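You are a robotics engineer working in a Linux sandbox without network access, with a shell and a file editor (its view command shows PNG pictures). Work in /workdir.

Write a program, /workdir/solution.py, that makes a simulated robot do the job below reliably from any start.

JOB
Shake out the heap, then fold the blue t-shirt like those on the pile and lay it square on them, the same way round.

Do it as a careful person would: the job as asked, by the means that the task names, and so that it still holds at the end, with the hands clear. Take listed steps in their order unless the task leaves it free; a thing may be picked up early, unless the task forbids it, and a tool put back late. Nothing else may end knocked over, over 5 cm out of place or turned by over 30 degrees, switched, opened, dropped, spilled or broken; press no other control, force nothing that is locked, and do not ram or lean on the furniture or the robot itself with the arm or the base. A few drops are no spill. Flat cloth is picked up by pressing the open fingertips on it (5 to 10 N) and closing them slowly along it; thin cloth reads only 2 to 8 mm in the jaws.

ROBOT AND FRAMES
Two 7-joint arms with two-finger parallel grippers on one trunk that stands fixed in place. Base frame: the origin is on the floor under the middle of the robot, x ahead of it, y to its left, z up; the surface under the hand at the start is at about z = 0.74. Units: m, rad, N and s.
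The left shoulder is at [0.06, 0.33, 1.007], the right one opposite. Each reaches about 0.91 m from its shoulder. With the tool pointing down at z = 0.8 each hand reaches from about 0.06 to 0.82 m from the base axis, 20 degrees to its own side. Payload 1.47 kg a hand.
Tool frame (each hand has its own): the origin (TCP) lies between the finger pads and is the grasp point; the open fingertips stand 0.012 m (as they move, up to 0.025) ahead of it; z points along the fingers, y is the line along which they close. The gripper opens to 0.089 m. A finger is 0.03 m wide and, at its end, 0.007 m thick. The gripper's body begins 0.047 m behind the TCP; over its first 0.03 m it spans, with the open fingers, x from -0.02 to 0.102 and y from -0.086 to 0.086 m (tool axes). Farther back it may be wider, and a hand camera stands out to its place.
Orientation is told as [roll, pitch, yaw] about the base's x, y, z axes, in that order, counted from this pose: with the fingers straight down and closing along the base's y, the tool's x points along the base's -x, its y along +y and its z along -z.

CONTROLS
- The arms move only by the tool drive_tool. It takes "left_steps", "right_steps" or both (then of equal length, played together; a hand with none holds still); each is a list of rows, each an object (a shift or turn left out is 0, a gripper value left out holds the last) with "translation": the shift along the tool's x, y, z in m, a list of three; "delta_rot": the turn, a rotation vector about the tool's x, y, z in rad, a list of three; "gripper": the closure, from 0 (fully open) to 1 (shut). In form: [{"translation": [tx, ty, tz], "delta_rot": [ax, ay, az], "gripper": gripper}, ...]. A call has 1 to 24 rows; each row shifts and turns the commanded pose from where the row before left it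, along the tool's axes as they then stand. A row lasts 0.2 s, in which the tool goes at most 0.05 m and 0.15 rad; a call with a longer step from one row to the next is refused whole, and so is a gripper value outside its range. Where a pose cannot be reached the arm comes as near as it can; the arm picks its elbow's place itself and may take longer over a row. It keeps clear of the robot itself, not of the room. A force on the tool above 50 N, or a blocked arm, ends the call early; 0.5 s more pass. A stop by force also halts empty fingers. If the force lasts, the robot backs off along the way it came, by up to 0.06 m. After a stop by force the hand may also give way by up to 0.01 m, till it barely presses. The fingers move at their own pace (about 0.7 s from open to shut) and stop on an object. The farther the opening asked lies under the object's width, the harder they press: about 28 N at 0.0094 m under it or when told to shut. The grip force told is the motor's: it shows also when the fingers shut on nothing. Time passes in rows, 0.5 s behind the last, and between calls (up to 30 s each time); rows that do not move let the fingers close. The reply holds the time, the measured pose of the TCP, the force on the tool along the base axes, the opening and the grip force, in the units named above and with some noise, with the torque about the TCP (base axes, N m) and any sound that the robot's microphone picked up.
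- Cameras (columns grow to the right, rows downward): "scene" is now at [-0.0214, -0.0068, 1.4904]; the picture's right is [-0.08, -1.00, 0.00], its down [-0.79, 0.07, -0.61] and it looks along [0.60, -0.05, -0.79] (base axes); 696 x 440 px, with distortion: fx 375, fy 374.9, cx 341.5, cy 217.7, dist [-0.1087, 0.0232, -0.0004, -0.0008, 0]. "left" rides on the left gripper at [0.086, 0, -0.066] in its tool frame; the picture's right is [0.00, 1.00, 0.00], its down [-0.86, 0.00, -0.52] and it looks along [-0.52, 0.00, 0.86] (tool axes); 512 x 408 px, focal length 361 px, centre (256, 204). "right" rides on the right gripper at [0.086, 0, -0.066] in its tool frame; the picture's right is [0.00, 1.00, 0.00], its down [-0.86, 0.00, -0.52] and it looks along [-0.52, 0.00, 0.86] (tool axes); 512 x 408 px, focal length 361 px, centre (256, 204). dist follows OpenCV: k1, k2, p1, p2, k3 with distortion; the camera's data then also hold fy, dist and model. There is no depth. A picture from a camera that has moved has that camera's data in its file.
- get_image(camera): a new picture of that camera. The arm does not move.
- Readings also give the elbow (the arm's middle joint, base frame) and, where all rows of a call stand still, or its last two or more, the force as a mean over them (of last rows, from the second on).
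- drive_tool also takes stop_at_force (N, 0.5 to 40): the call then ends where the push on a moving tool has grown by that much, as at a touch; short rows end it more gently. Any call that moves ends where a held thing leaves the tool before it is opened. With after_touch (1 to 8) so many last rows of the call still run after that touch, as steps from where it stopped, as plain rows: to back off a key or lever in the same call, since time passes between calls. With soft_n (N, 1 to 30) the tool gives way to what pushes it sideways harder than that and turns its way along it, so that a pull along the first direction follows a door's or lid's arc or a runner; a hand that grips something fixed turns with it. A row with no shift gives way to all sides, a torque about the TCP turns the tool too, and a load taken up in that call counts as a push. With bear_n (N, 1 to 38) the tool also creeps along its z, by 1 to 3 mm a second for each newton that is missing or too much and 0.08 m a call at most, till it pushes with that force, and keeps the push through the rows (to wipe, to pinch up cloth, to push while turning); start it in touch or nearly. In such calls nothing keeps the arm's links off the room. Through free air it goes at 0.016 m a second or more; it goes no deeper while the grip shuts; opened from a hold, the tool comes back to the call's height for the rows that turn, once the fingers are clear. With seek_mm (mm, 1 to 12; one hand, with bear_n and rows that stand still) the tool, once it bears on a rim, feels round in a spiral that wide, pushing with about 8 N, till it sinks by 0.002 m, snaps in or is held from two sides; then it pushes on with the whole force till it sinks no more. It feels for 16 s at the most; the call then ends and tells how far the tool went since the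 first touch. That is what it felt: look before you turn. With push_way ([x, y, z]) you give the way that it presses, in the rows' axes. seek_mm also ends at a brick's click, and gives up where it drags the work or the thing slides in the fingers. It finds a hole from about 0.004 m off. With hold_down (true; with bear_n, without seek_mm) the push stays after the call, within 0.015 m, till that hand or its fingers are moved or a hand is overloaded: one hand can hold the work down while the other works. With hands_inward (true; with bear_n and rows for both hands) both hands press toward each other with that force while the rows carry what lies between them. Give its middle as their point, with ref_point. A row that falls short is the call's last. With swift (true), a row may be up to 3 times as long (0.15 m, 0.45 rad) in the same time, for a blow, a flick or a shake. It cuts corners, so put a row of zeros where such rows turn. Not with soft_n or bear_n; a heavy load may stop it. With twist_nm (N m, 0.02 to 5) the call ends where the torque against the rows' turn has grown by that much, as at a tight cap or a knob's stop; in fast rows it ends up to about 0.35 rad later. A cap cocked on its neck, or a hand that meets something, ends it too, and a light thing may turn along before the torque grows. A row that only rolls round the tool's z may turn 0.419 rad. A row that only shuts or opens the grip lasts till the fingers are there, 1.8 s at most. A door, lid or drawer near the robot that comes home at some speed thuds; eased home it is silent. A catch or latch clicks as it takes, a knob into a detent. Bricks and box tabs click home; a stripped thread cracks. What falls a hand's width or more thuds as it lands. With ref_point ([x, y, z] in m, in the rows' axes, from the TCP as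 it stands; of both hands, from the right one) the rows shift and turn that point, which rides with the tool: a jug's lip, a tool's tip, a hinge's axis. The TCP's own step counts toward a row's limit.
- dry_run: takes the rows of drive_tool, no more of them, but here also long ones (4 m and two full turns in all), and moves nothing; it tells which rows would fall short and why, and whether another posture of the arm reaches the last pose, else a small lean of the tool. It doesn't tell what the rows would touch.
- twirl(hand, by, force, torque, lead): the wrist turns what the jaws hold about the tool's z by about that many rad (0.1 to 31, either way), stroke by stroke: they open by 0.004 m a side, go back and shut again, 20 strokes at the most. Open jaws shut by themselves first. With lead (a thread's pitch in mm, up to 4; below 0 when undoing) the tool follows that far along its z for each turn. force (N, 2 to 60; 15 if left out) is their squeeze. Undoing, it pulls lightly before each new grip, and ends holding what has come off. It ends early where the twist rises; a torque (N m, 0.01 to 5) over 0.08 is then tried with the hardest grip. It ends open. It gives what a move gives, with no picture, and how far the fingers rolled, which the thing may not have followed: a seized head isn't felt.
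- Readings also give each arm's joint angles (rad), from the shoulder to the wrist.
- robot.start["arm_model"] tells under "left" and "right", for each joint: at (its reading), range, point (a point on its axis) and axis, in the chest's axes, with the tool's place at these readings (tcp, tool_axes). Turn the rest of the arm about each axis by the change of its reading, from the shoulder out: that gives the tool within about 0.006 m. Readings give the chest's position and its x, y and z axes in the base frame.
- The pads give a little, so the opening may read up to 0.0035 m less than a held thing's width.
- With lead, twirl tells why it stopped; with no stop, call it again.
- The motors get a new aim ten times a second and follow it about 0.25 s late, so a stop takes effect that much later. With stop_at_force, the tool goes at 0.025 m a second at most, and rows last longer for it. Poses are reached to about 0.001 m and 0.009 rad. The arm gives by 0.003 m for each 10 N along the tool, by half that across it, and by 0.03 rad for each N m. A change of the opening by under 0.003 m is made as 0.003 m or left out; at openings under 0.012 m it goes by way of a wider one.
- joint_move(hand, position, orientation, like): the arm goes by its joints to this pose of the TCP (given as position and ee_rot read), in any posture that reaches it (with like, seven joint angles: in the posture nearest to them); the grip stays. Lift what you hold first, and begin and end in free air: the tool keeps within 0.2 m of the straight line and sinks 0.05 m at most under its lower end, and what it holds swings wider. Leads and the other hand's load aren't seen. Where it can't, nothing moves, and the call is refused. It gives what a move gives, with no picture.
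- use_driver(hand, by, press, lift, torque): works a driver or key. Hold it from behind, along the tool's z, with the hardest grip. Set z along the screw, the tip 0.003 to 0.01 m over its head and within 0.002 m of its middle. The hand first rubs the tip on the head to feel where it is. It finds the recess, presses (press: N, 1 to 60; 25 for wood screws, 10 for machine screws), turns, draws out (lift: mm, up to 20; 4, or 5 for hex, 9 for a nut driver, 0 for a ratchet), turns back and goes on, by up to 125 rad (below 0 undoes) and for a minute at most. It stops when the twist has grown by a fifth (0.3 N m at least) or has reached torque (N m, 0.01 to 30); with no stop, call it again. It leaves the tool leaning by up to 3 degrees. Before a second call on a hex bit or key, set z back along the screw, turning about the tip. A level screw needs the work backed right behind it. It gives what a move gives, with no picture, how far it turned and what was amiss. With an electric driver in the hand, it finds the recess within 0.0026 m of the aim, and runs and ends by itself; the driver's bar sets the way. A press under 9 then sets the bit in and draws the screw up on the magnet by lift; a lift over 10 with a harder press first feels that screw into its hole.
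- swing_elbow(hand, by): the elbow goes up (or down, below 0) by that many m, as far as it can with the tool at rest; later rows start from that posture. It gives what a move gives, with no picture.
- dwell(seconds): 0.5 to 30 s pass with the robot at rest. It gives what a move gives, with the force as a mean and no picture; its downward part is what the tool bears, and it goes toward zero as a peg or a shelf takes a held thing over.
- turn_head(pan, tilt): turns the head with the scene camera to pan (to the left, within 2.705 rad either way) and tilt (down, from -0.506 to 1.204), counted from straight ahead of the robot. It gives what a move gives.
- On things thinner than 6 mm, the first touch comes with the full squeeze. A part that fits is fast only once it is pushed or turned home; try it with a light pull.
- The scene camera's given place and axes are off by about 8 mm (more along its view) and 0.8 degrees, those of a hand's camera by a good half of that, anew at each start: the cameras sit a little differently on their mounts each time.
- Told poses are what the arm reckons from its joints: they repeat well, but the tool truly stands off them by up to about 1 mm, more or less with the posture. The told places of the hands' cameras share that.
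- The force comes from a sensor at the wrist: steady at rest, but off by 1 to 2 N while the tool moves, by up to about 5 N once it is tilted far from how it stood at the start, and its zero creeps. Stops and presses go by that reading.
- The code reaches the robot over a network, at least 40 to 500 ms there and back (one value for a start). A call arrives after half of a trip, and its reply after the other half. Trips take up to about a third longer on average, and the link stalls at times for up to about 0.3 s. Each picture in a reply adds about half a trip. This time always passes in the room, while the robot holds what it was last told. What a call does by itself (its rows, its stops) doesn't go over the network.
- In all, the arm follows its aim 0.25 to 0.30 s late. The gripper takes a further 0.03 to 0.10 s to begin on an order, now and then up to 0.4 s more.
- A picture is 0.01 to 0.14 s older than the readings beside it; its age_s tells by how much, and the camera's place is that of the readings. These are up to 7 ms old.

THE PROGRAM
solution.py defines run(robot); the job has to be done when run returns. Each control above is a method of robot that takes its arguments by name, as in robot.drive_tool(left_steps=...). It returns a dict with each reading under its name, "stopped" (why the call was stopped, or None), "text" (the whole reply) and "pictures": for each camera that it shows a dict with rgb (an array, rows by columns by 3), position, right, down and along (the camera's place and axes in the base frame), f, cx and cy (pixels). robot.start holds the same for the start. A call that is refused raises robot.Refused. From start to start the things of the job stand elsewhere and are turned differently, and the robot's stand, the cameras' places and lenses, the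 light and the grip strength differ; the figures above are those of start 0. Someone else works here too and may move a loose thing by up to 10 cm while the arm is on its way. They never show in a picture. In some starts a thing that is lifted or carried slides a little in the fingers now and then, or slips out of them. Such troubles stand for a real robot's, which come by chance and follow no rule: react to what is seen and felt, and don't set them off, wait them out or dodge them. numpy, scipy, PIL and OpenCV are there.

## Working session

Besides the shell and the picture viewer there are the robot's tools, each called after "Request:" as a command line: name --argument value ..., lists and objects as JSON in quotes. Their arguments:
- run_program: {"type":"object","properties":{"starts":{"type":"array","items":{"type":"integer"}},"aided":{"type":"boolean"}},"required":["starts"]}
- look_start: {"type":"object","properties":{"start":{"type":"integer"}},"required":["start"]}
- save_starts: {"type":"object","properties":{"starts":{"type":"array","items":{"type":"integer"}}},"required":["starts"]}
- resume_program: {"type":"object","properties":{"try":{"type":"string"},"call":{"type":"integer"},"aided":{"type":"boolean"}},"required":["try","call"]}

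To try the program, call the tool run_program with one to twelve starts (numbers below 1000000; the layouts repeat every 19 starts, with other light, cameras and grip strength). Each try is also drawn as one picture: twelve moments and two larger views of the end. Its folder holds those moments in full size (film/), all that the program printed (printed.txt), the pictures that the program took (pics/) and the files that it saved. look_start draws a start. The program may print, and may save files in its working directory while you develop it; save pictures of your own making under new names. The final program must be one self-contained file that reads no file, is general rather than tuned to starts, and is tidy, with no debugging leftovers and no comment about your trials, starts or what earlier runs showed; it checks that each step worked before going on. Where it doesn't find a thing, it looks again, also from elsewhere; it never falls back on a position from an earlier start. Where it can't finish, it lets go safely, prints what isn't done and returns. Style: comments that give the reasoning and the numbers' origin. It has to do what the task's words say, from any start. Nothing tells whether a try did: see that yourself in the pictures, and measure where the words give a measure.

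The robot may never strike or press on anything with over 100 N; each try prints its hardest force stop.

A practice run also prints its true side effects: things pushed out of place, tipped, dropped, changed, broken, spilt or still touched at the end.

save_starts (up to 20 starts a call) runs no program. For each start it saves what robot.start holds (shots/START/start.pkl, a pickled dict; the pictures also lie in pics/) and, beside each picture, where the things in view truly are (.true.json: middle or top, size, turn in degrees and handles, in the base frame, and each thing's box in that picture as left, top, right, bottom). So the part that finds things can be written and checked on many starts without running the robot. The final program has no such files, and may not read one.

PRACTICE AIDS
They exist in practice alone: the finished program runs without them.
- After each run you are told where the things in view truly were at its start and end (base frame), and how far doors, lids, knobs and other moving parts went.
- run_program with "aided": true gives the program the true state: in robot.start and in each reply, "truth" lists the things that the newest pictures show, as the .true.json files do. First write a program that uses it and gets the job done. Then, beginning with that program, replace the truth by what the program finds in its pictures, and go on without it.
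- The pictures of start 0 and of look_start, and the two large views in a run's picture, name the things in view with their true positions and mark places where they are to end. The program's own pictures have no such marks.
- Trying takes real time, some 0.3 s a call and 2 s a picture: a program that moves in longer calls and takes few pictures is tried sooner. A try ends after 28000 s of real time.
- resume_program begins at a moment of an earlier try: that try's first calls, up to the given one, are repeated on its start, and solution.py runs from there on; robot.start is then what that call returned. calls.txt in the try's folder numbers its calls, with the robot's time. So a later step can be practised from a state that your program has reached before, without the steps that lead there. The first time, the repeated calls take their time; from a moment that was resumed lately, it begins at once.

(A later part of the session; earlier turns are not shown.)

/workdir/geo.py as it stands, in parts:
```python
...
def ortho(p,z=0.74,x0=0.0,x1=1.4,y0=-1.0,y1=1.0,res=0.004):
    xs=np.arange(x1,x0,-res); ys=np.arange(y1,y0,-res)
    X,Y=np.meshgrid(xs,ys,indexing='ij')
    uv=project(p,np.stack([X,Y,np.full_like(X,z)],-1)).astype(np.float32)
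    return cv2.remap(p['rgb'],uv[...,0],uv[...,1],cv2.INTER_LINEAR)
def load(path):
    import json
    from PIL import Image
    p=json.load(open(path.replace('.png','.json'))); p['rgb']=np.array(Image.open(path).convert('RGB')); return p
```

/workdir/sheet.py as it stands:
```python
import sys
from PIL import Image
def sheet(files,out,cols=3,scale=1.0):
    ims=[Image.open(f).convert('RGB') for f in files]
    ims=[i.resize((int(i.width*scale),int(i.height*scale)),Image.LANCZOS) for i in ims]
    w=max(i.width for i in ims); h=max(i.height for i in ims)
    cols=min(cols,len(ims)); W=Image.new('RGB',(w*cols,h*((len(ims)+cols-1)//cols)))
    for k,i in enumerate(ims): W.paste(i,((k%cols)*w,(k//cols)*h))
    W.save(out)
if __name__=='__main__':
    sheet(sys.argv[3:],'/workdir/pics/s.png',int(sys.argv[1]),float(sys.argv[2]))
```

View /workdir/pics/s.png

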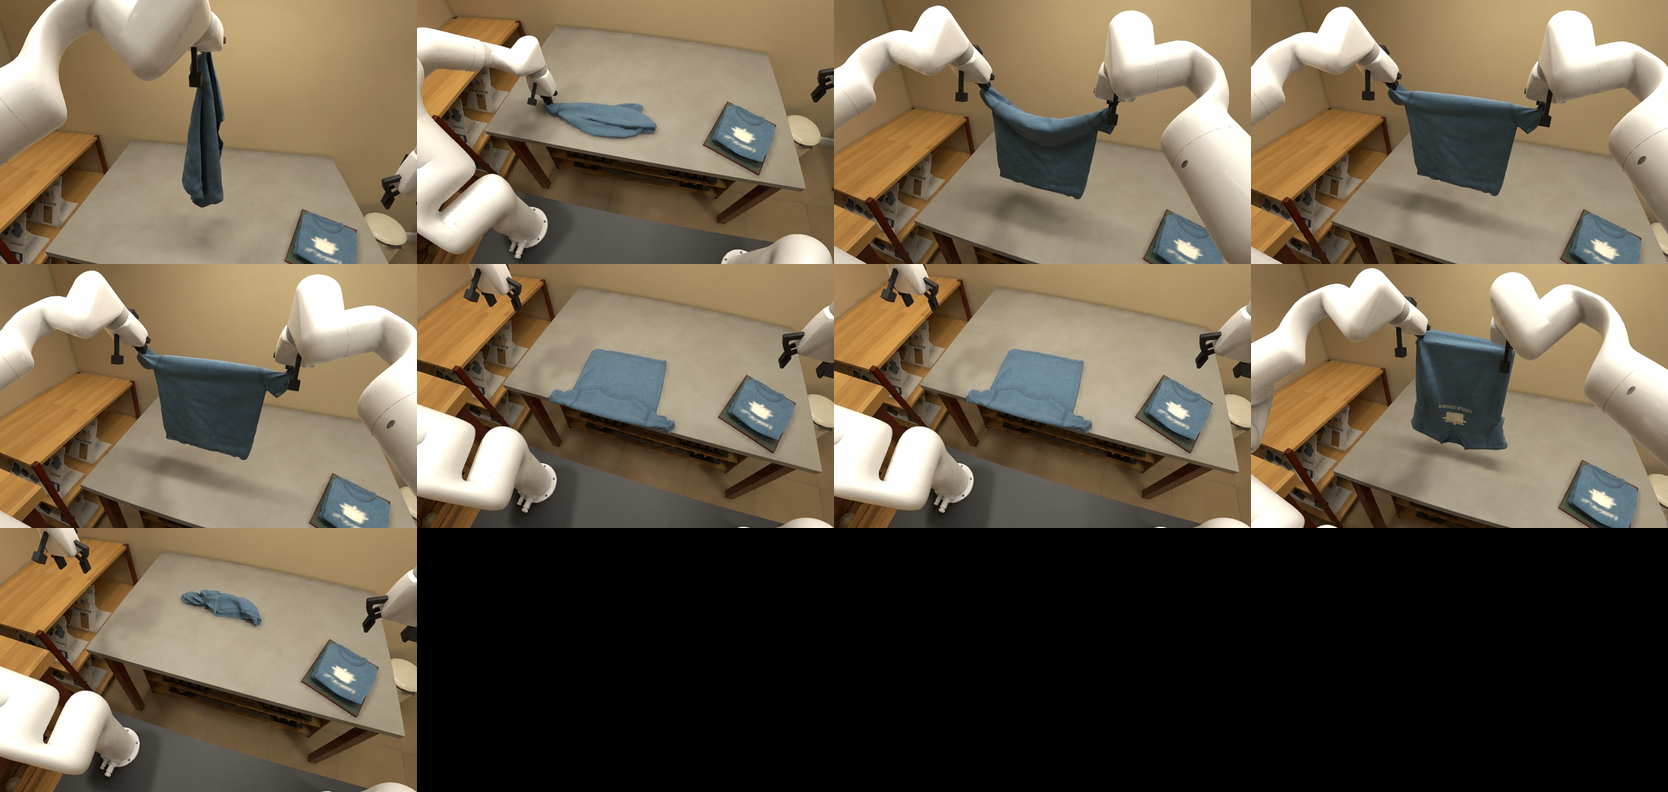

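```bash
cd /workdir; ls; cat lib1.py; cat mk.sh last.sh
```

```text
crop.py
e1.py
e10.py
e11.py
e12.py
e13.py
e14.py
e15.py
e16.py
e17.py
e18.py
e19.py
e2.py
e20.py
e21.py
e3.py
e4.py
e5.py
e6.py
e7.py
e8.py
e9.py
geo.py
last.sh
lib0.py
lib1.py
mk.sh
ov.py
pics
runs
sheet.py
shots
solution.py
start0
v2.py
import numpy as np, cv2, time
from scipy.spatial.transform import Rotation as Rot
R0=np.diag([-1.,1.,-1.]); RN=np.diag([1.,-1.,-1.]); UP=np.array([0,0,1.])
SH={'left':np.array([0.06,0.33,1.007]),'right':np.array([0.06,-0.33,1.007])}
HANDS=('left','right'); TZ=0.74
LOG=open('log.txt','a')
def log(*a): print(*a,file=LOG,flush=True)
def ori(turn=0,tilt=0): return Rot.from_euler('ZY',[turn,-tilt]).as_matrix()@RN
def stretch(h,p,R):
    z=R[:,2]; v=np.asarray(p)-0.247*z-SH[h]; a=v@z
    return np.hypot(a,np.linalg.norm(v-a*z)-0.076)
def tilt_for(h,p,turn,lo=0,hi=1.5):
    ts=np.arange(lo,hi+1e-6,0.05); s=np.array([stretch(h,p,ori(turn,t)) for t in ts])
    ok=np.nonzero(s<0.62)[0]
    return ts[ok[0]] if len(ok) else ts[s.argmin()]
def azi(h,p): return np.arctan2(p[1]-SH[h][1],p[0]-SH[h][0])
def tipz(t): return 0.025*np.cos(t)+0.0115*np.sin(abs(t))
class Rig:
    def __init__(s,robot):
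        s.r=robot; s.last=robot.start; s.pose={}; s.sync(); s.t0=time.time()
    def sync(s,hands=HANDS):
        for h in hands: s.pose[h]=(np.array(s.last[h+'_position']),Rot.from_euler('xyz',s.last[h+'_ee_rot']).as_matrix()@R0)
    def take(s,rep):
        s.last={**s.last,**rep}; return rep
    def rows(s,h,path):
        p,R=s.pose[h]; out=[]
        for q,Q,g in path:
            row={'translation':(R.T@(q-p)).tolist(),'delta_rot':Rot.from_matrix(R.T@Q).as_rotvec().tolist()}
            if g is not None: row['gripper']=float(g)
            out.append(row); p,R=q,Q
        return out
    def play(s,paths,**kw):
        n=len(next(iter(paths.values())))
        for i in range(0,n,24):
            a={h+'_steps':s.rows(h,p[i:i+24]) for h,p in paths.items()}
            rep=s.take(s.r.drive_tool(**a,**kw)); bad=bool(rep['stopped'])
            for h,p in paths.items():
                s.pose[h]=p[i:i+24][-1][:2]
                e=np.array(rep[h+'_position'])-s.pose[h][0]
                bad|=np.linalg.norm(e)>0.015
                log(f"  t={rep['clock']:.1f}/{time.time()-s.t0:.0f} {h[0]} {rep[h+'_position']} e {np.round(e*1000).astype(int)} F {rep[h+'_contact_force']} w {rep[h+'_grip_width']}")
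            if bad:
                log('  SHORT',rep['stopped'],[l for l in rep['text'].split('\n') if 'short' in l]); s.sync(paths.keys())
                if not kw.get('stop_at_force'): raise RuntimeError('short')
                break
        return rep
    def way(s,step=0.048,turn=0.14,kw={},**ways):
        paths={h:[] for h in ways}; cur={h:s.pose[h] for h in ways}
        for k in range(len(next(iter(ways.values())))):
            n=1; G={}
            for h,w in ways.items():
                p,R=cur[h]; g=list(w[k])+[None]*(3-len(w[k]))
                q=p if g[0] is None else np.array(g[0],float); Q=R if g[1] is None else g[1]
                rv=Rot.from_matrix(R.T@Q).as_rotvec(); G[h]=(p,R,q,rv,g[2]); cur[h]=(q,Q)
                n=max(n,int(np.ceil(np.linalg.norm(q-p)/step)),int(np.ceil(np.linalg.norm(rv)/turn)))
            for h,(p,R,q,rv,g) in G.items():
                paths[h]+=[(p+(q-p)*i/n,R@Rot.from_rotvec(rv*i/n).as_matrix(),g) for i in range(1,n+1)]
        return s.play(paths,**kw)
    def go(s,step=0.048,kw={},**goals): return s.way(step=step,kw=kw,**{h:[g] for h,g in goals.items()})
    def pic(s,c):
        rep=s.take(s.r.get_image(camera=c)); return rep['pictures'][c]
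    def head(s,pan,tilt): s.take(s.r.turn_head(pan=pan,tilt=tilt))
    def truth(s): return [t for t in s.last['truth'] if t['name']=='blue t-shirt'][0]
    def show(s):
        t=s.truth(); log('   TRUTH',t['own_corners'],'neck',t['neck'],'top',t['top_z'],'open',t['lies_open'],'corners',t['corners'])
    def settle(s):
        for h,sg in (('left',1),('right',-1)):
            s.take(s.r.joint_move(hand=h,position=[0.45,0.36*sg,1.08],orientation=[0,0,np.pi],like=[0,-0.3,0,2.1,0,1.33,0]))
            log(h,s.last[h+'_joint angles'])
        s.sync()
    def pinch(s,press=0.0015,opening=0.04,lift=0.05,**at):
        """at: hand -> (x,y,turn,base z)"""
        W={};C={}
        for h,(x,y,turn,z) in at.items():
            t=tilt_for(h,(x,y,z+0.03),turn); p=np.array([x,y,z+tipz(t)-press]); R=ori(turn,t); p[:2]-=R[:2,2]*0.025
            W[h]=[(p+lift*UP,R,1-opening/0.089),(p,R),(None,)]; C[h]=(p+0.0015*UP,R,1.0)
        s.way(**W); s.go(**C)
    def hold(s,h,p,turn=None,lo=0):
        turn=azi(h,p) if turn is None else turn
        return (np.array(p,float),ori(turn,tilt_for(h,p,turn,lo)))
    def park(s,first={}):
        s.way(**{h:first.get(h,[])+[([0.35,0.62*sg,1.05],ori(0.6*sg,0),0)] for h,sg in (('left',1),('right',-1))})
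    def two(s,x,z,lo,w,y,f=1): return [s.hold(h,(x,y+sg*w,z),f*azi(h,(max(x,0.6),y+sg*w)),lo) for h,sg in (('left',1),('right',-1))]
    def way2(s,W,**k): return s.way(left=[w[0] for w in W],right=[w[1] for w in W],**k)
def lean(R,dirn,t):
    ax=np.array([np.sin(dirn),-np.cos(dirn),0])
    return Rot.from_rotvec(ax*t).as_matrix()@R
def pinch2(g,lift=0.07,opening=0.04,**at):
    W={};C={}
    for h,(x,y,turn,t,z) in at.items():
        p=np.array([x,y,z+tipz(t)-0.0015]); R=ori(turn,t); p[:2]-=R[:2,2]*0.025
        W[h]=[(p+lift*UP,R,1-opening/0.089),(p,R),(None,)]; C[h]=(p+0.0015*UP,R,1.0)
    g.way(**W); g.go(**C)
def reach(h,tip,R,lim=0.62,lo=0):
    tip=np.array(tip,float); a=azi(h,tip); best=None
    for t in np.arange(lo,1.6,0.03):
        Q=lean(R,a,t); p=tip-0.025*Q[:,2]; s=stretch(h,p,Q)
        if best is None or s<best[0]: best=(s,p,Q)
        if s<lim: break
    return best[1],best[2]
def pinch3(g,lift=0.07,opening=0.04,**at):
    W={};C={}
    for h,(x,y,turn,t,z) in at.items():
        p=np.array([x,y,z+tipz(t)-0.0015]); R=ori(turn,t); p[:2]-=R[:2,2]*0.025
        W[h]=[reach(h,(x,y,z+lift),R)+(1-opening/0.089,),(p,R),(None,)]; C[h]=(p+0.0015*UP,R,1.0)
    g.way(**W); g.go(**C)
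#!/bin/bash
# mk.sh exp.py : join the library and an experiment into solution.py
cat ${LIB:-lib1.py} $1 > solution.py
#!/bin/bash
# last.sh cols scale [skip] : log and sheet of the program's pictures in the newest run
d=$(ls -d runs/* | tail -1)
f=$(ls $d/pics/*.png | grep -v '/000_' | tail -n +${3:-2})
cat $(find $d -name log.txt); tail -1 $d/calls.txt; date
echo $f | tr ' ' '\n' | xargs -n1 basename | tr '\n' ' '; echo
python3 sheet.py $1 $2 $f
```

```bash
cd /workdir; cat e18.py; echo ------; cat e21.py; echo -----; cat geo.py; cat ov.py; cat sheet.py; cat crop.py; ls runs 2>/dev/null | head -50
```

```text
def pinch3(g,lift=0.07,opening=0.04,**at):
    W={};C={}
    for h,(x,y,turn,t,z) in at.items():
        p=np.array([x,y,z+tipz(t)-0.0015]); R=ori(turn,t); p[:2]-=R[:2,2]*0.025
        W[h]=[reach(h,(x,y,z+lift),R)+(1-opening/0.089,),(p,R),(None,)]; C[h]=(p+0.0015*UP,R,1.0)
    g.way(**W); g.go(**C)
def run(robot):
    g=Rig(robot); yc=0.083; w=0.15; A=np.pi/2
    pinch3(g,left=(0.657,yc+w,-A,0,TZ),right=(0.657,yc-w,-A,0,TZ))
    def bar(x,y,a,h,w,z=TZ,lo=0):
        d=np.array([np.cos(a+A),np.sin(a+A),0]); c=np.array([x,y,z+h])
        return [reach(hh,c+s*w*d,ori(a-A,0),lo=lo) for hh,s in (('left',1),('right',-1))]
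    w+=0.003
    g.way2([bar(0.657,yc,0,0.12,w),bar(0.63,0.05,0.1,0.26,w),bar(0.59,-0.05,0.8,0.27,w),bar(0.58,-0.17,A,0.265,w)])
    g.way2([bar(0.58,-0.15,A,0.235,w),bar(0.58,-0.07,A,0.18,w),bar(0.58,0.02,A,0.10,w),bar(0.58,0.11,A,0.015,w)],step=0.035)
    g.go(left=(None,None,0.7),right=(None,None,0.7))
    g.way(**{h:[(g.pose[h][0]+[0,0.015,0.07],),([0.5,0.5*s,1.0],ori(-A*0.5,0))] for h,s in (('left',1),('right',-1))})
    g.pic('scene'); g.show()
    t=g.truth(); nx,ny=t['neck'][:2]; w=0.088; Y=ny+0.035+w; X=nx+0.1075
    pinch3(g,left=(X,Y+w,-A,0,TZ+0.003),right=(X,Y-w,-A,0,TZ+0.002))
    w+=0.002; th=np.radians(-23); f=np.array([np.cos(th),np.sin(th)]); r=np.array([f[1],-f[0]])
    c=np.array([0.559,-0.37])-0.1075*r-0.012*f
    def at(u,h,lo=0): return bar(*(c+u*r),th+A,h,w,0.79,lo)
    g.way2([bar(X-0.03,Y,0,0.15,w),bar(0.56,Y,0,0.33,w),bar(0.53,-0.1,0.3,0.42,w)]); g.pic('scene'); g.show()
    g.way2([at(0,0.38),at(0.075,0.35)]); g.show()
    g.way2([at(0.14,0.30),at(0.205,0.25),at(0.245,0.205)],step=0.04); g.pic('scene'); g.show()
    g.way2([at(0.185,0.155),at(0.09,0.09),at(0.005,0.025)],step=0.035)
    g.go(left=(None,None,0.7),right=(None,None,0.7))
    g.way(left=[(g.pose['left'][0]+[0,0.02,0.06],),([0.45,0.3,1.0],ori(0,0))],right=[(g.pose['right'][0]+[0,0.01,0.07],),([0.45,-0.62,1.05],ori(-0.6,0))])
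    g.pic('scene'); g.show()
------
def run(robot):
    g=Rig(robot); A=np.pi/2
    def bar(x,y,a,h,w,z=TZ,lo=0):
        d=np.array([np.cos(a+A),np.sin(a+A),0]); c=np.array([x,y,z+h])
        return [reach(hh,c+s*w*d,ori(a-A,0),lo=lo) for hh,s in (('left',1),('right',-1))]
    nx,ny=0.577,-0.118; yl=0.124-0.014; yr=ny+0.035; w=(yl-yr)/2; Y=(yl+yr)/2; X=nx+0.1075
    pinch3(g,left=(X,yl,-A,0,TZ+0.003),right=(X,yr,-A,0,TZ+0.002))
    w+=0.001; th=np.radians(-23); f=np.array([np.cos(th),np.sin(th)]); r=np.array([f[1],-f[0]])
    c=np.array([0.559,-0.37])-0.1075*r-0.012*f
    def at(u,h,lo=0): return bar(*(c+u*r),th+A,h,w,0.79,lo)
    g.way2([bar(X-0.03,Y,0,0.15,w),bar(0.56,Y,0,0.33,w),bar(0.53,-0.1,0.3,0.42,w)]); g.pic('scene')
    g.way2([at(0,0.38),at(0.06,0.36),at(0.14,0.285),at(0.2,0.225),at(0.27,0.15)],step=0.04); g.show()
    g.way2([at(0.2,0.185),at(0.12,0.15),at(0.005,0.025)],step=0.035)
    g.go(left=(None,None,0.7),right=(None,None,0.7))
    g.way(left=[(g.pose['left'][0]+[0,0.02,0.06],),([0.45,0.3,1.0],ori(0,0))],right=[(g.pose['right'][0]+[0,0.01,0.07],),([0.45,-0.66,1.05],ori(-0.6,0))])
    g.pic('scene'); g.show()
    g.go(right=([0.5,-0.36,1.1],ori(np.pi*0-0.4,0.55),0)); g.pic('right')
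-----
import numpy as np, cv2
def project(p, P):
    P=np.asarray(P,float); d=P-np.asarray(p['position'])
    x=d@np.asarray(p['right']); y=d@np.asarray(p['down']); z=d@np.asarray(p['along'])
    x=x/z; y=y/z
    if 'dist' in p and p['dist'] is not None:
        k1,k2,p1,p2,k3=p['dist']; r2=x*x+y*y
        s=1+k1*r2+k2*r2*r2+k3*r2**3
        x,y=x*s+2*p1*x*y+p2*(r2+2*x*x), y*s+p1*(r2+2*y*y)+2*p2*x*y
    u=p['f']*x+p['cx']; v=p.get('fy',p['f'])*y+p['cy']
    u=np.where(z>0.01,u,-1e4)
    return np.stack([u,v],-1)
def ortho(p,z=0.74,x0=0.0,x1=1.4,y0=-1.0,y1=1.0,res=0.004):
    xs=np.arange(x1,x0,-res); ys=np.arange(y1,y0,-res)
    X,Y=np.meshgrid(xs,ys,indexing='ij')
    uv=project(p,np.stack([X,Y,np.full_like(X,z)],-1)).astype(np.float32)
    return cv2.remap(p['rgb'],uv[...,0],uv[...,1],cv2.INTER_LINEAR)
def load(path):
    import json
    from PIL import Image
    p=json.load(open(path.replace('.png','.json'))); p['rgb']=np.array(Image.open(path).convert('RGB')); return p
import sys
from geo import *
from PIL import Image
def ov(f,x0=0.3,x1=1.0,y0=-0.3,y1=0.45,res=0.001,z=0.743,grid=0.1):
    p=load(f); o=ortho(p,z,x0,x1,y0,y1,res).copy()
    if grid:
        g=o.copy()
        for x in np.arange(np.ceil(x0/grid)*grid,x1,grid):
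            r=int((x1-x)/res); cv2.line(g,(0,r),(o.shape[1],r),(0,255,0),1); cv2.putText(o,f'{x:.2f}',(2,r-2),0,0.4,(255,255,0),1)
        for y in np.arange(np.ceil(y0/grid)*grid,y1,grid):
            c=int((y1-y)/res); cv2.line(g,(c,0),(c,o.shape[0]),(0,255,0),1); cv2.putText(o,f'{y:.2f}',(c+2,12),0,0.4,(255,255,0),1)
        o=cv2.addWeighted(o,0.8,g,0.2,0)
    return o
if __name__=='__main__':
    box=[float(v) for v in sys.argv[1].split(',')]
    Image.fromarray(np.hstack([ov(f,*box) for f in sys.argv[2:]])).save('pics/s.png')
import sys
from PIL import Image
def sheet(files,out,cols=3,scale=1.0):
    ims=[Image.open(f).convert('RGB') for f in files]
    ims=[i.resize((int(i.width*scale),int(i.height*scale)),Image.LANCZOS) for i in ims]
    w=max(i.width for i in ims); h=max(i.height for i in ims)
    cols=min(cols,len(ims)); W=Image.new('RGB',(w*cols,h*((len(ims)+cols-1)//cols)))
    for k,i in enumerate(ims): W.paste(i,((k%cols)*w,(k//cols)*h))
    W.save(out)
if __name__=='__main__':
    sheet(sys.argv[3:],'/workdir/pics/s.png',int(sys.argv[1]),float(sys.argv[2]))
import sys
from PIL import Image
# crop.py l,t,r,b scale files...
b=[int(v) for v in sys.argv[1].split(',')]; s=float(sys.argv[2])
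ims=[Image.open(f).convert('RGB').crop(b) for f in sys.argv[3:]]
ims=[i.resize((int(i.width*s),int(i.height*s)),Image.LANCZOS) for i in ims]
w,h=ims[0].size; c=max(1,min(len(ims),1700//w))
W=Image.new('RGB',(w*c,h*((len(ims)+c-1)//c)))
for k,i in enumerate(ims): W.paste(i,((k%c)*w,(k//c)*h))
W.save('/workdir/pics/s.png')
002_start1
003_start0
004_start0
004_start1
005_start0
006_start0
007_start0
008_start0
009_start0
009_start11
009_start14
009_start17
009_start4
009_start6
010_start0
011_start0
012_start0
013_start0
014_start0
015_start0
016_start0
017_start0
018_start0
019_start0
020_start0
021_start0
022_start0
023_start0
```

View /workdir/start0/pics/000_scene.png

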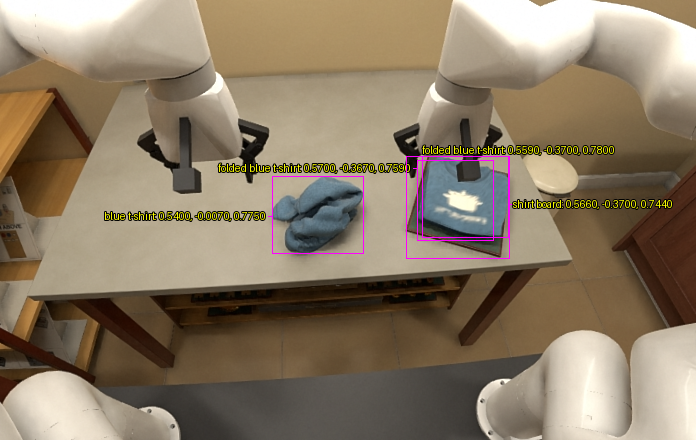

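```bash
cd /workdir; ls runs/005_start0 runs/005_start0/pics runs/011_start0/pics; cat e4.py; echo ----; cat e5.py; echo ---; cat e6.py; echo; echo ---; cat e7.py; echo ---; cat e8.py; echo; cat e9.py; cat shots/0/pics/000_scene.true.json
```

```text
runs/005_start0:
calls.txt
film
film.png
pics
printed.txt
solution.py

runs/005_start0/pics:
017_scene.json
017_scene.png
021_scene.json
021_scene.png
023_right.json
023_right.png

runs/011_start0/pics:
063_scene.json
063_scene.png
def run(robot):
    g=Rig(robot)
    p=np.array([0.624,0.08,0.7635])
    g.way(right=[(p+[0,0,0.04],ori(),0.55),(p,)],left=[(None,),(None,)])
    g.pic('right')
    g.move(right=(p+[0,0,0.002],None,1.0))
    g.pic('right')
    g.way(left=[([0.58,0.36,1.0],ori(0,-0.3,0)),([0.6,0.40,1.27],ori(0,-0.7,0))],right=[([0.60,0.03,1.0],ori(0,-0.3,0)),([0.6,0.0,1.27],ori(0,-0.7,0))])
    g.take(robot.turn_head(pan=0.3,tilt=0.55))
    g.pic('scene'); g.show()
    g.move(left=([0.6,0.46,1.27],),right=([0.6,-0.06,1.27],),step=0.01,kw=dict(stop_at_force=3))
    g.pic('scene'); g.show()
----
def run(robot):
    print('wall',time.time())
    g=Rig(robot)
    def two(x,z,pitch,w=0.232,y=0.2,gr=None): return ([x,y+w,z],ori(0,pitch,0),gr),([x,y-w,z],ori(0,pitch,0),gr)
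    W=[two(0.80,1.14,-0.8),two(0.74,1.04,-0.7),two(0.42,0.79,-0.0),two(0.40,0.775,0.0)]
    g.way(left=[w[0] for w in W],right=[w[1] for w in W])
    g.move(left=(None,None,0.5),right=(None,None,0.5))
    g.way(left=[([0.40,0.45,0.9],),([0.45,0.55,1.1],ori(0,0,0),0)],right=[([0.40,-0.05,0.9],),([0.45,-0.3,1.1],ori(),0)])
    g.take(robot.turn_head(pan=0.3,tilt=0.95))
    g.pic('scene'); g.show()
    print('wall',time.time())
---
def run(robot):
    print('wall',time.time())
    g=Rig(robot)
    L=np.array([0.668,0.343,0.765]); R=np.array([0.690,0.058,0.765])
    oL=ori(0,-0.25,0); oR=ori(0,-0.25,0)
    up=np.array([0,0,1.])
    g.way(left=[(L+0.04*up,oL,0.55),(L,)],right=[(R+0.04*up,oR,0.55),(R,)])
    g.move(left=(L+0.002*up,None,1),right=(R+0.002*up,None,1))
    def two(x,z,pitch,w=0.152,y=0.2,gr=None): return ([x,y+w,z],ori(0,pitch,0),gr),([x,y-w,z],ori(0,pitch,0),gr)
    W=[two(0.60,1.0,-0.5,0.145),two(0.62,1.28,-0.9,0.145)]
    g.way(left=[w[0] for w in W],right=[w[1] for w in W])
    g.take(robot.turn_head(pan=0.3,tilt=0.6))
    g.pic('scene'); g.show()
    W=[two(0.80,1.24,-1.1,0.148),two(0.78,1.17,-1.0,0.148),two(0.42,0.79,-0.0,0.148),two(0.39,0.772,0.0,0.148)]
    g.way(left=[w[0] for w in W],right=[w[1] for w in W])
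    g.move(left=(None,None,0.5),right=(None,None,0.5))
    g.way(left=[([0.39,0.36,0.85],),([0.45,0.6,1.1],ori(0,0,0),0)],right=[([0.39,0.04,0.85],),([0.45,-0.3,1.1],ori(),0)])
    g.take(robot.turn_head(pan=0.3,tilt=0.95))
    g.pic('scene'); g.show()
    print('wall',time.time())

---
def run(robot):
    print('wall',time.time())
    g=Rig(robot)
    g.move(left=([0.45,0.3,1.05],ori()),right=([0.45,-0.3,1.05],ori()))
    for k in range(1,4):
        g.move(left=([0.45,0.3,1.05],ori(0,0,-k*np.pi/3)),right=([0.45,-0.3,1.05],ori(0,0,-k*np.pi/3)),turn=0.4)
    print(g.last['left_joint angles'],g.last['right_joint angles'],g.last['left_ee_rot'])
    if abs(robot.start['left_position'][0]-0.3661)<0.002:
        for h,p,o in [('right',[0.82,0.05,1.22],ori(0,0,0.4)@np.eye(3)),]:
            pass
        def tl(yaw,az,t): return Rot.from_rotvec(np.array([np.sin(az),-np.cos(az),0])*t).as_matrix()@ori(0,0,yaw)
        for h,p,o in [('right',[0.82,0.05,1.22],tl(-np.pi+0.45,0.45,1.4)),('right',[0.86,0.05,1.22],tl(-np.pi+0.45,0.45,1.5)),('left',[0.32,-0.46,0.83],tl(-np.pi-1.25,-1.25,1.0)),('left',[0.66,-0.28,0.83],tl(-np.pi-.8,-.8,1.1)),('left',[0.3,0.15,0.77],tl(-np.pi,0,0))]:
            rep=robot.dry_run(**{h+'_steps':g.rows(h,[(np.array(p),o,None)])})
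            print(h,p,rep['text'][:600],[k for k in rep])
    g.move(left=([0.35,0.62,1.0],),right=([0.35,-0.62,1.0],))
    g.take(robot.turn_head(pan=0.0,tilt=1.0))
    g.pic('scene')
    t=time.time(); g.take(robot.dwell(seconds=20)); print('dwell',time.time()-t)
    print('wall',time.time())
---
def run(robot):
    g=Rig(robot); g.settle()
    g.pinch(left=(0.668,0.343,0,TZ),right=(0.690,0.058,0,TZ))
    def two(x,z,lo,w=0.144,y=0.16,f=1): return [g.hold(h,(x,y+sg*w,z),f*azi(h,(x,y+sg*w)),lo) for h,sg in (('left',1),('right',-1))]
    W=[two(0.62,0.95,0.4,y=0.19,f=0.3),two(0.70,1.25,1.0,f=0.7),two(0.80,1.24,1.2,y=0.14)]
    g.way(left=[w[0] for w in W],right=[w[1] for w in W])
    W=[two(0.80,1.17,1.2,y=0.14),two(0.62,0.97,0.9,y=0.14,f=0.5),two(0.43,0.80,0.6,y=0.14,f=0),two(0.39,0.775,0.6,y=0.14,f=0)]
    g.way(left=[w[0] for w in W],right=[w[1] for w in W])
    g.go(left=(None,None,0.5),right=(None,None,0.5))
    g.park({h:[(g.pose[h][0]+[-0.04,0,0.02],),(g.pose[h][0]+[-0.04,0,0.12],)] for h in HANDS})
    g.head(0.2,1.0)
    g.pic('scene'); g.show()
    g.go(left=([0.55,0.14,1.25],ori(0,0.54),0))
    g.pic('left')
    g.park()

def run(robot):
    g=Rig(robot); w=0.143; y=0.08
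    g.way2([g.two(0.5,1.26,0.6,w,y,0.7),g.two(0.28,1.24,0.2,w,y,0.5)])
    g.way2([g.two(0.28+0.57*k/6,1.24-0.465*k/6,0.2,w,y,0.5+k/12) for k in range(1,7)])
    g.go(left=(None,None,0.5),right=(None,None,0.5))
    g.park({h:[(g.pose[h][0]+[0,0,0.06],)] for h in HANDS})
    g.head(0.1,1.0)
    g.pic('scene'); g.show()
{"time_s": 0.0, "things": [{"name": "blue t-shirt", "centre": [0.54, -0.007, 0.775], "corners": [[0.447, 0.067, 0.743], [0.553, -0.107, 0.8], [0.628, -0.049, 0.771], [0.58, 0.11, 0.743]], "top_z": 0.842, "own_corners": [[0.538, -0.072, 0.741], [0.515, -0.007, 0.741], [0.593, 0.087, 0.741], [0.585, -0.001, 0.741]], "lies_open": 0.17, "neck": [0.567, -0.002, 0.816], "box": [272, 176, 363, 253]}, {"name": "folded blue t-shirt", "centre": [0.559, -0.37, 0.78], "size": [0.215, 0.244, 0.021], "yaw": -113.0, "tilt": 0, "foot_top_z": [0.77, 0.79], "box": [422, 156, 508, 237]}, {"name": "folded blue t-shirt", "centre": [0.57, -0.367, 0.759], "size": [0.215, 0.244, 0.021], "yaw": -115.0, "tilt": 0, "foot_top_z": [0.747, 0.771], "box": [417, 160, 493, 240]}, {"name": "shirt board", "centre": [0.566, -0.37, 0.744], "size": [0.23, 0.28, 0.009], "yaw": -114.0, "tilt": 0, "foot_top_z": [0.74, 0.749], "box": [406, 156, 509, 258]}]}
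```

```bash
cd /workdir; cat > heaps.py <<'E'
import json,numpy as np,cv2
from geo import *
from PIL import Image
T=[]
for s in range(19):
    p=load(f'shots/{s}/pics/000_scene.png'); t=json.load(open(f'shots/{s}/pics/000_scene.true.json'))['things']
    sh=[a for a in t if a['name']=='blue t-shirt'][0]; c=sh['centre']
    x0,x1,y0,y1=c[0]-0.17,c[0]+0.2,c[1]-0.18,c[1]+0.18; res=0.0011
    o=ortho(p,0.755,x0,x1,y0,y1,res).copy()[:336,:327]
    for k,q in enumerate(sh['own_corners']+[sh['neck']]):
        cv2.circle(o,(int((y1-q[1])/res),int((x1-q[0])/res)),3,[(255,0,0),(255,128,0),(0,255,0),(0,255,255),(255,0,255)][k],-1)
    cv2.putText(o,str(s),(3,20),0,0.7,(255,255,0),2)
    T.append(o)
T.append(T[0]*0)
Image.fromarray(np.vstack([np.hstack(T[i*5:i*5+5]) for i in range(4)])).save('pics/s.png')
E
python3 heaps.py; cat runs/011_start0/solution.py | tail -30; cat e10.py
```

```text
    def truth(s): return [t for t in s.last['truth'] if t['name']=='blue t-shirt'][0]
    def show(s):
        t=s.truth(); log('   TRUTH',t['own_corners'],'neck',t['neck'],'top',t['top_z'],'open',t['lies_open'],'corners',t['corners'])
    def settle(s):
        for h,sg in (('left',1),('right',-1)):
            s.take(s.r.joint_move(hand=h,position=[0.45,0.36*sg,1.08],orientation=[0,0,np.pi],like=[0,-0.3,0,2.1,0,1.33,0]))
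            log(h,s.last[h+'_joint angles'])
        s.sync()
    def pinch(s,press=0.0015,opening=0.04,lift=0.05,**at):
        """at: hand -> (x,y,turn,base z)"""
        W={};C={}
        for h,(x,y,turn,z) in at.items():
            t=tilt_for(h,(x,y,z+0.03),turn); p=np.array([x,y,z+tipz(t)-press]); R=ori(turn,t); p[:2]-=R[:2,2]*0.025
            W[h]=[(p+lift*UP,R,1-opening/0.089),(p,R),(None,)]; C[h]=(p+0.0015*UP,R,1.0)
        s.way(**W); s.go(**C)
    def hold(s,h,p,turn=None,lo=0):
        turn=azi(h,p) if turn is None else turn
        return (np.array(p,float),ori(turn,tilt_for(h,p,turn,lo)))
    def park(s,first={}):
        s.way(**{h:first.get(h,[])+[([0.35,0.62*sg,1.05],ori(0.6*sg,0),0)] for h,sg in (('left',1),('right',-1))})
    def two(s,x,z,lo,w,y,f=1): return [s.hold(h,(x,y+sg*w,z),f*azi(h,(max(x,0.6),y+sg*w)),lo) for h,sg in (('left',1),('right',-1))]
    def way2(s,W,**k): return s.way(left=[w[0] for w in W],right=[w[1] for w in W],**k)
def run(robot):
    g=Rig(robot); w=0.143; y=0.08
    g.way2([g.two(0.5,1.26,0.6,w,y,0.7),g.two(0.28,1.24,0.2,w,y,0.5)])
    g.way2([g.two(0.28+0.57*k/6,1.24-0.465*k/6,0.2,w,y,0.5+k/12) for k in range(1,7)])
    g.go(left=(None,None,0.5),right=(None,None,0.5))
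    g.park({h:[(g.pose[h][0]+[0,0,0.06],)] for h in HANDS})
    g.head(0.1,1.0)
    g.pic('scene'); g.show()
def run(robot):
    g=Rig(robot); w=0.112; y=0.083
    g.pinch(left=(0.452,y+w,0.25,TZ),right=(0.452,y-w,-0.25,TZ),lift=0.06)
    g.pic('left')
    w=0.107; y=0.06
    g.way2([g.two(0.5,0.95,0.1,w,y,0),g.two(0.55,1.26,0.6,w,y,0.3),g.two(0.28,1.24,0.2,w,y,0.3)])
    g.way2([g.two(0.28+0.56*k/6,1.24-0.465*k/6,0.2,w,y,0.3+k/12) for k in range(1,7)])
    g.pic('left')
    g.go(left=(None,None,0.6),right=(None,None,0.6))
    g.park({h:[(g.pose[h][0]+[0.02,0,0.003],),(g.pose[h][0]+[0.02,0,0.06],)] for h in HANDS})
    g.pic('scene'); g.show()
```

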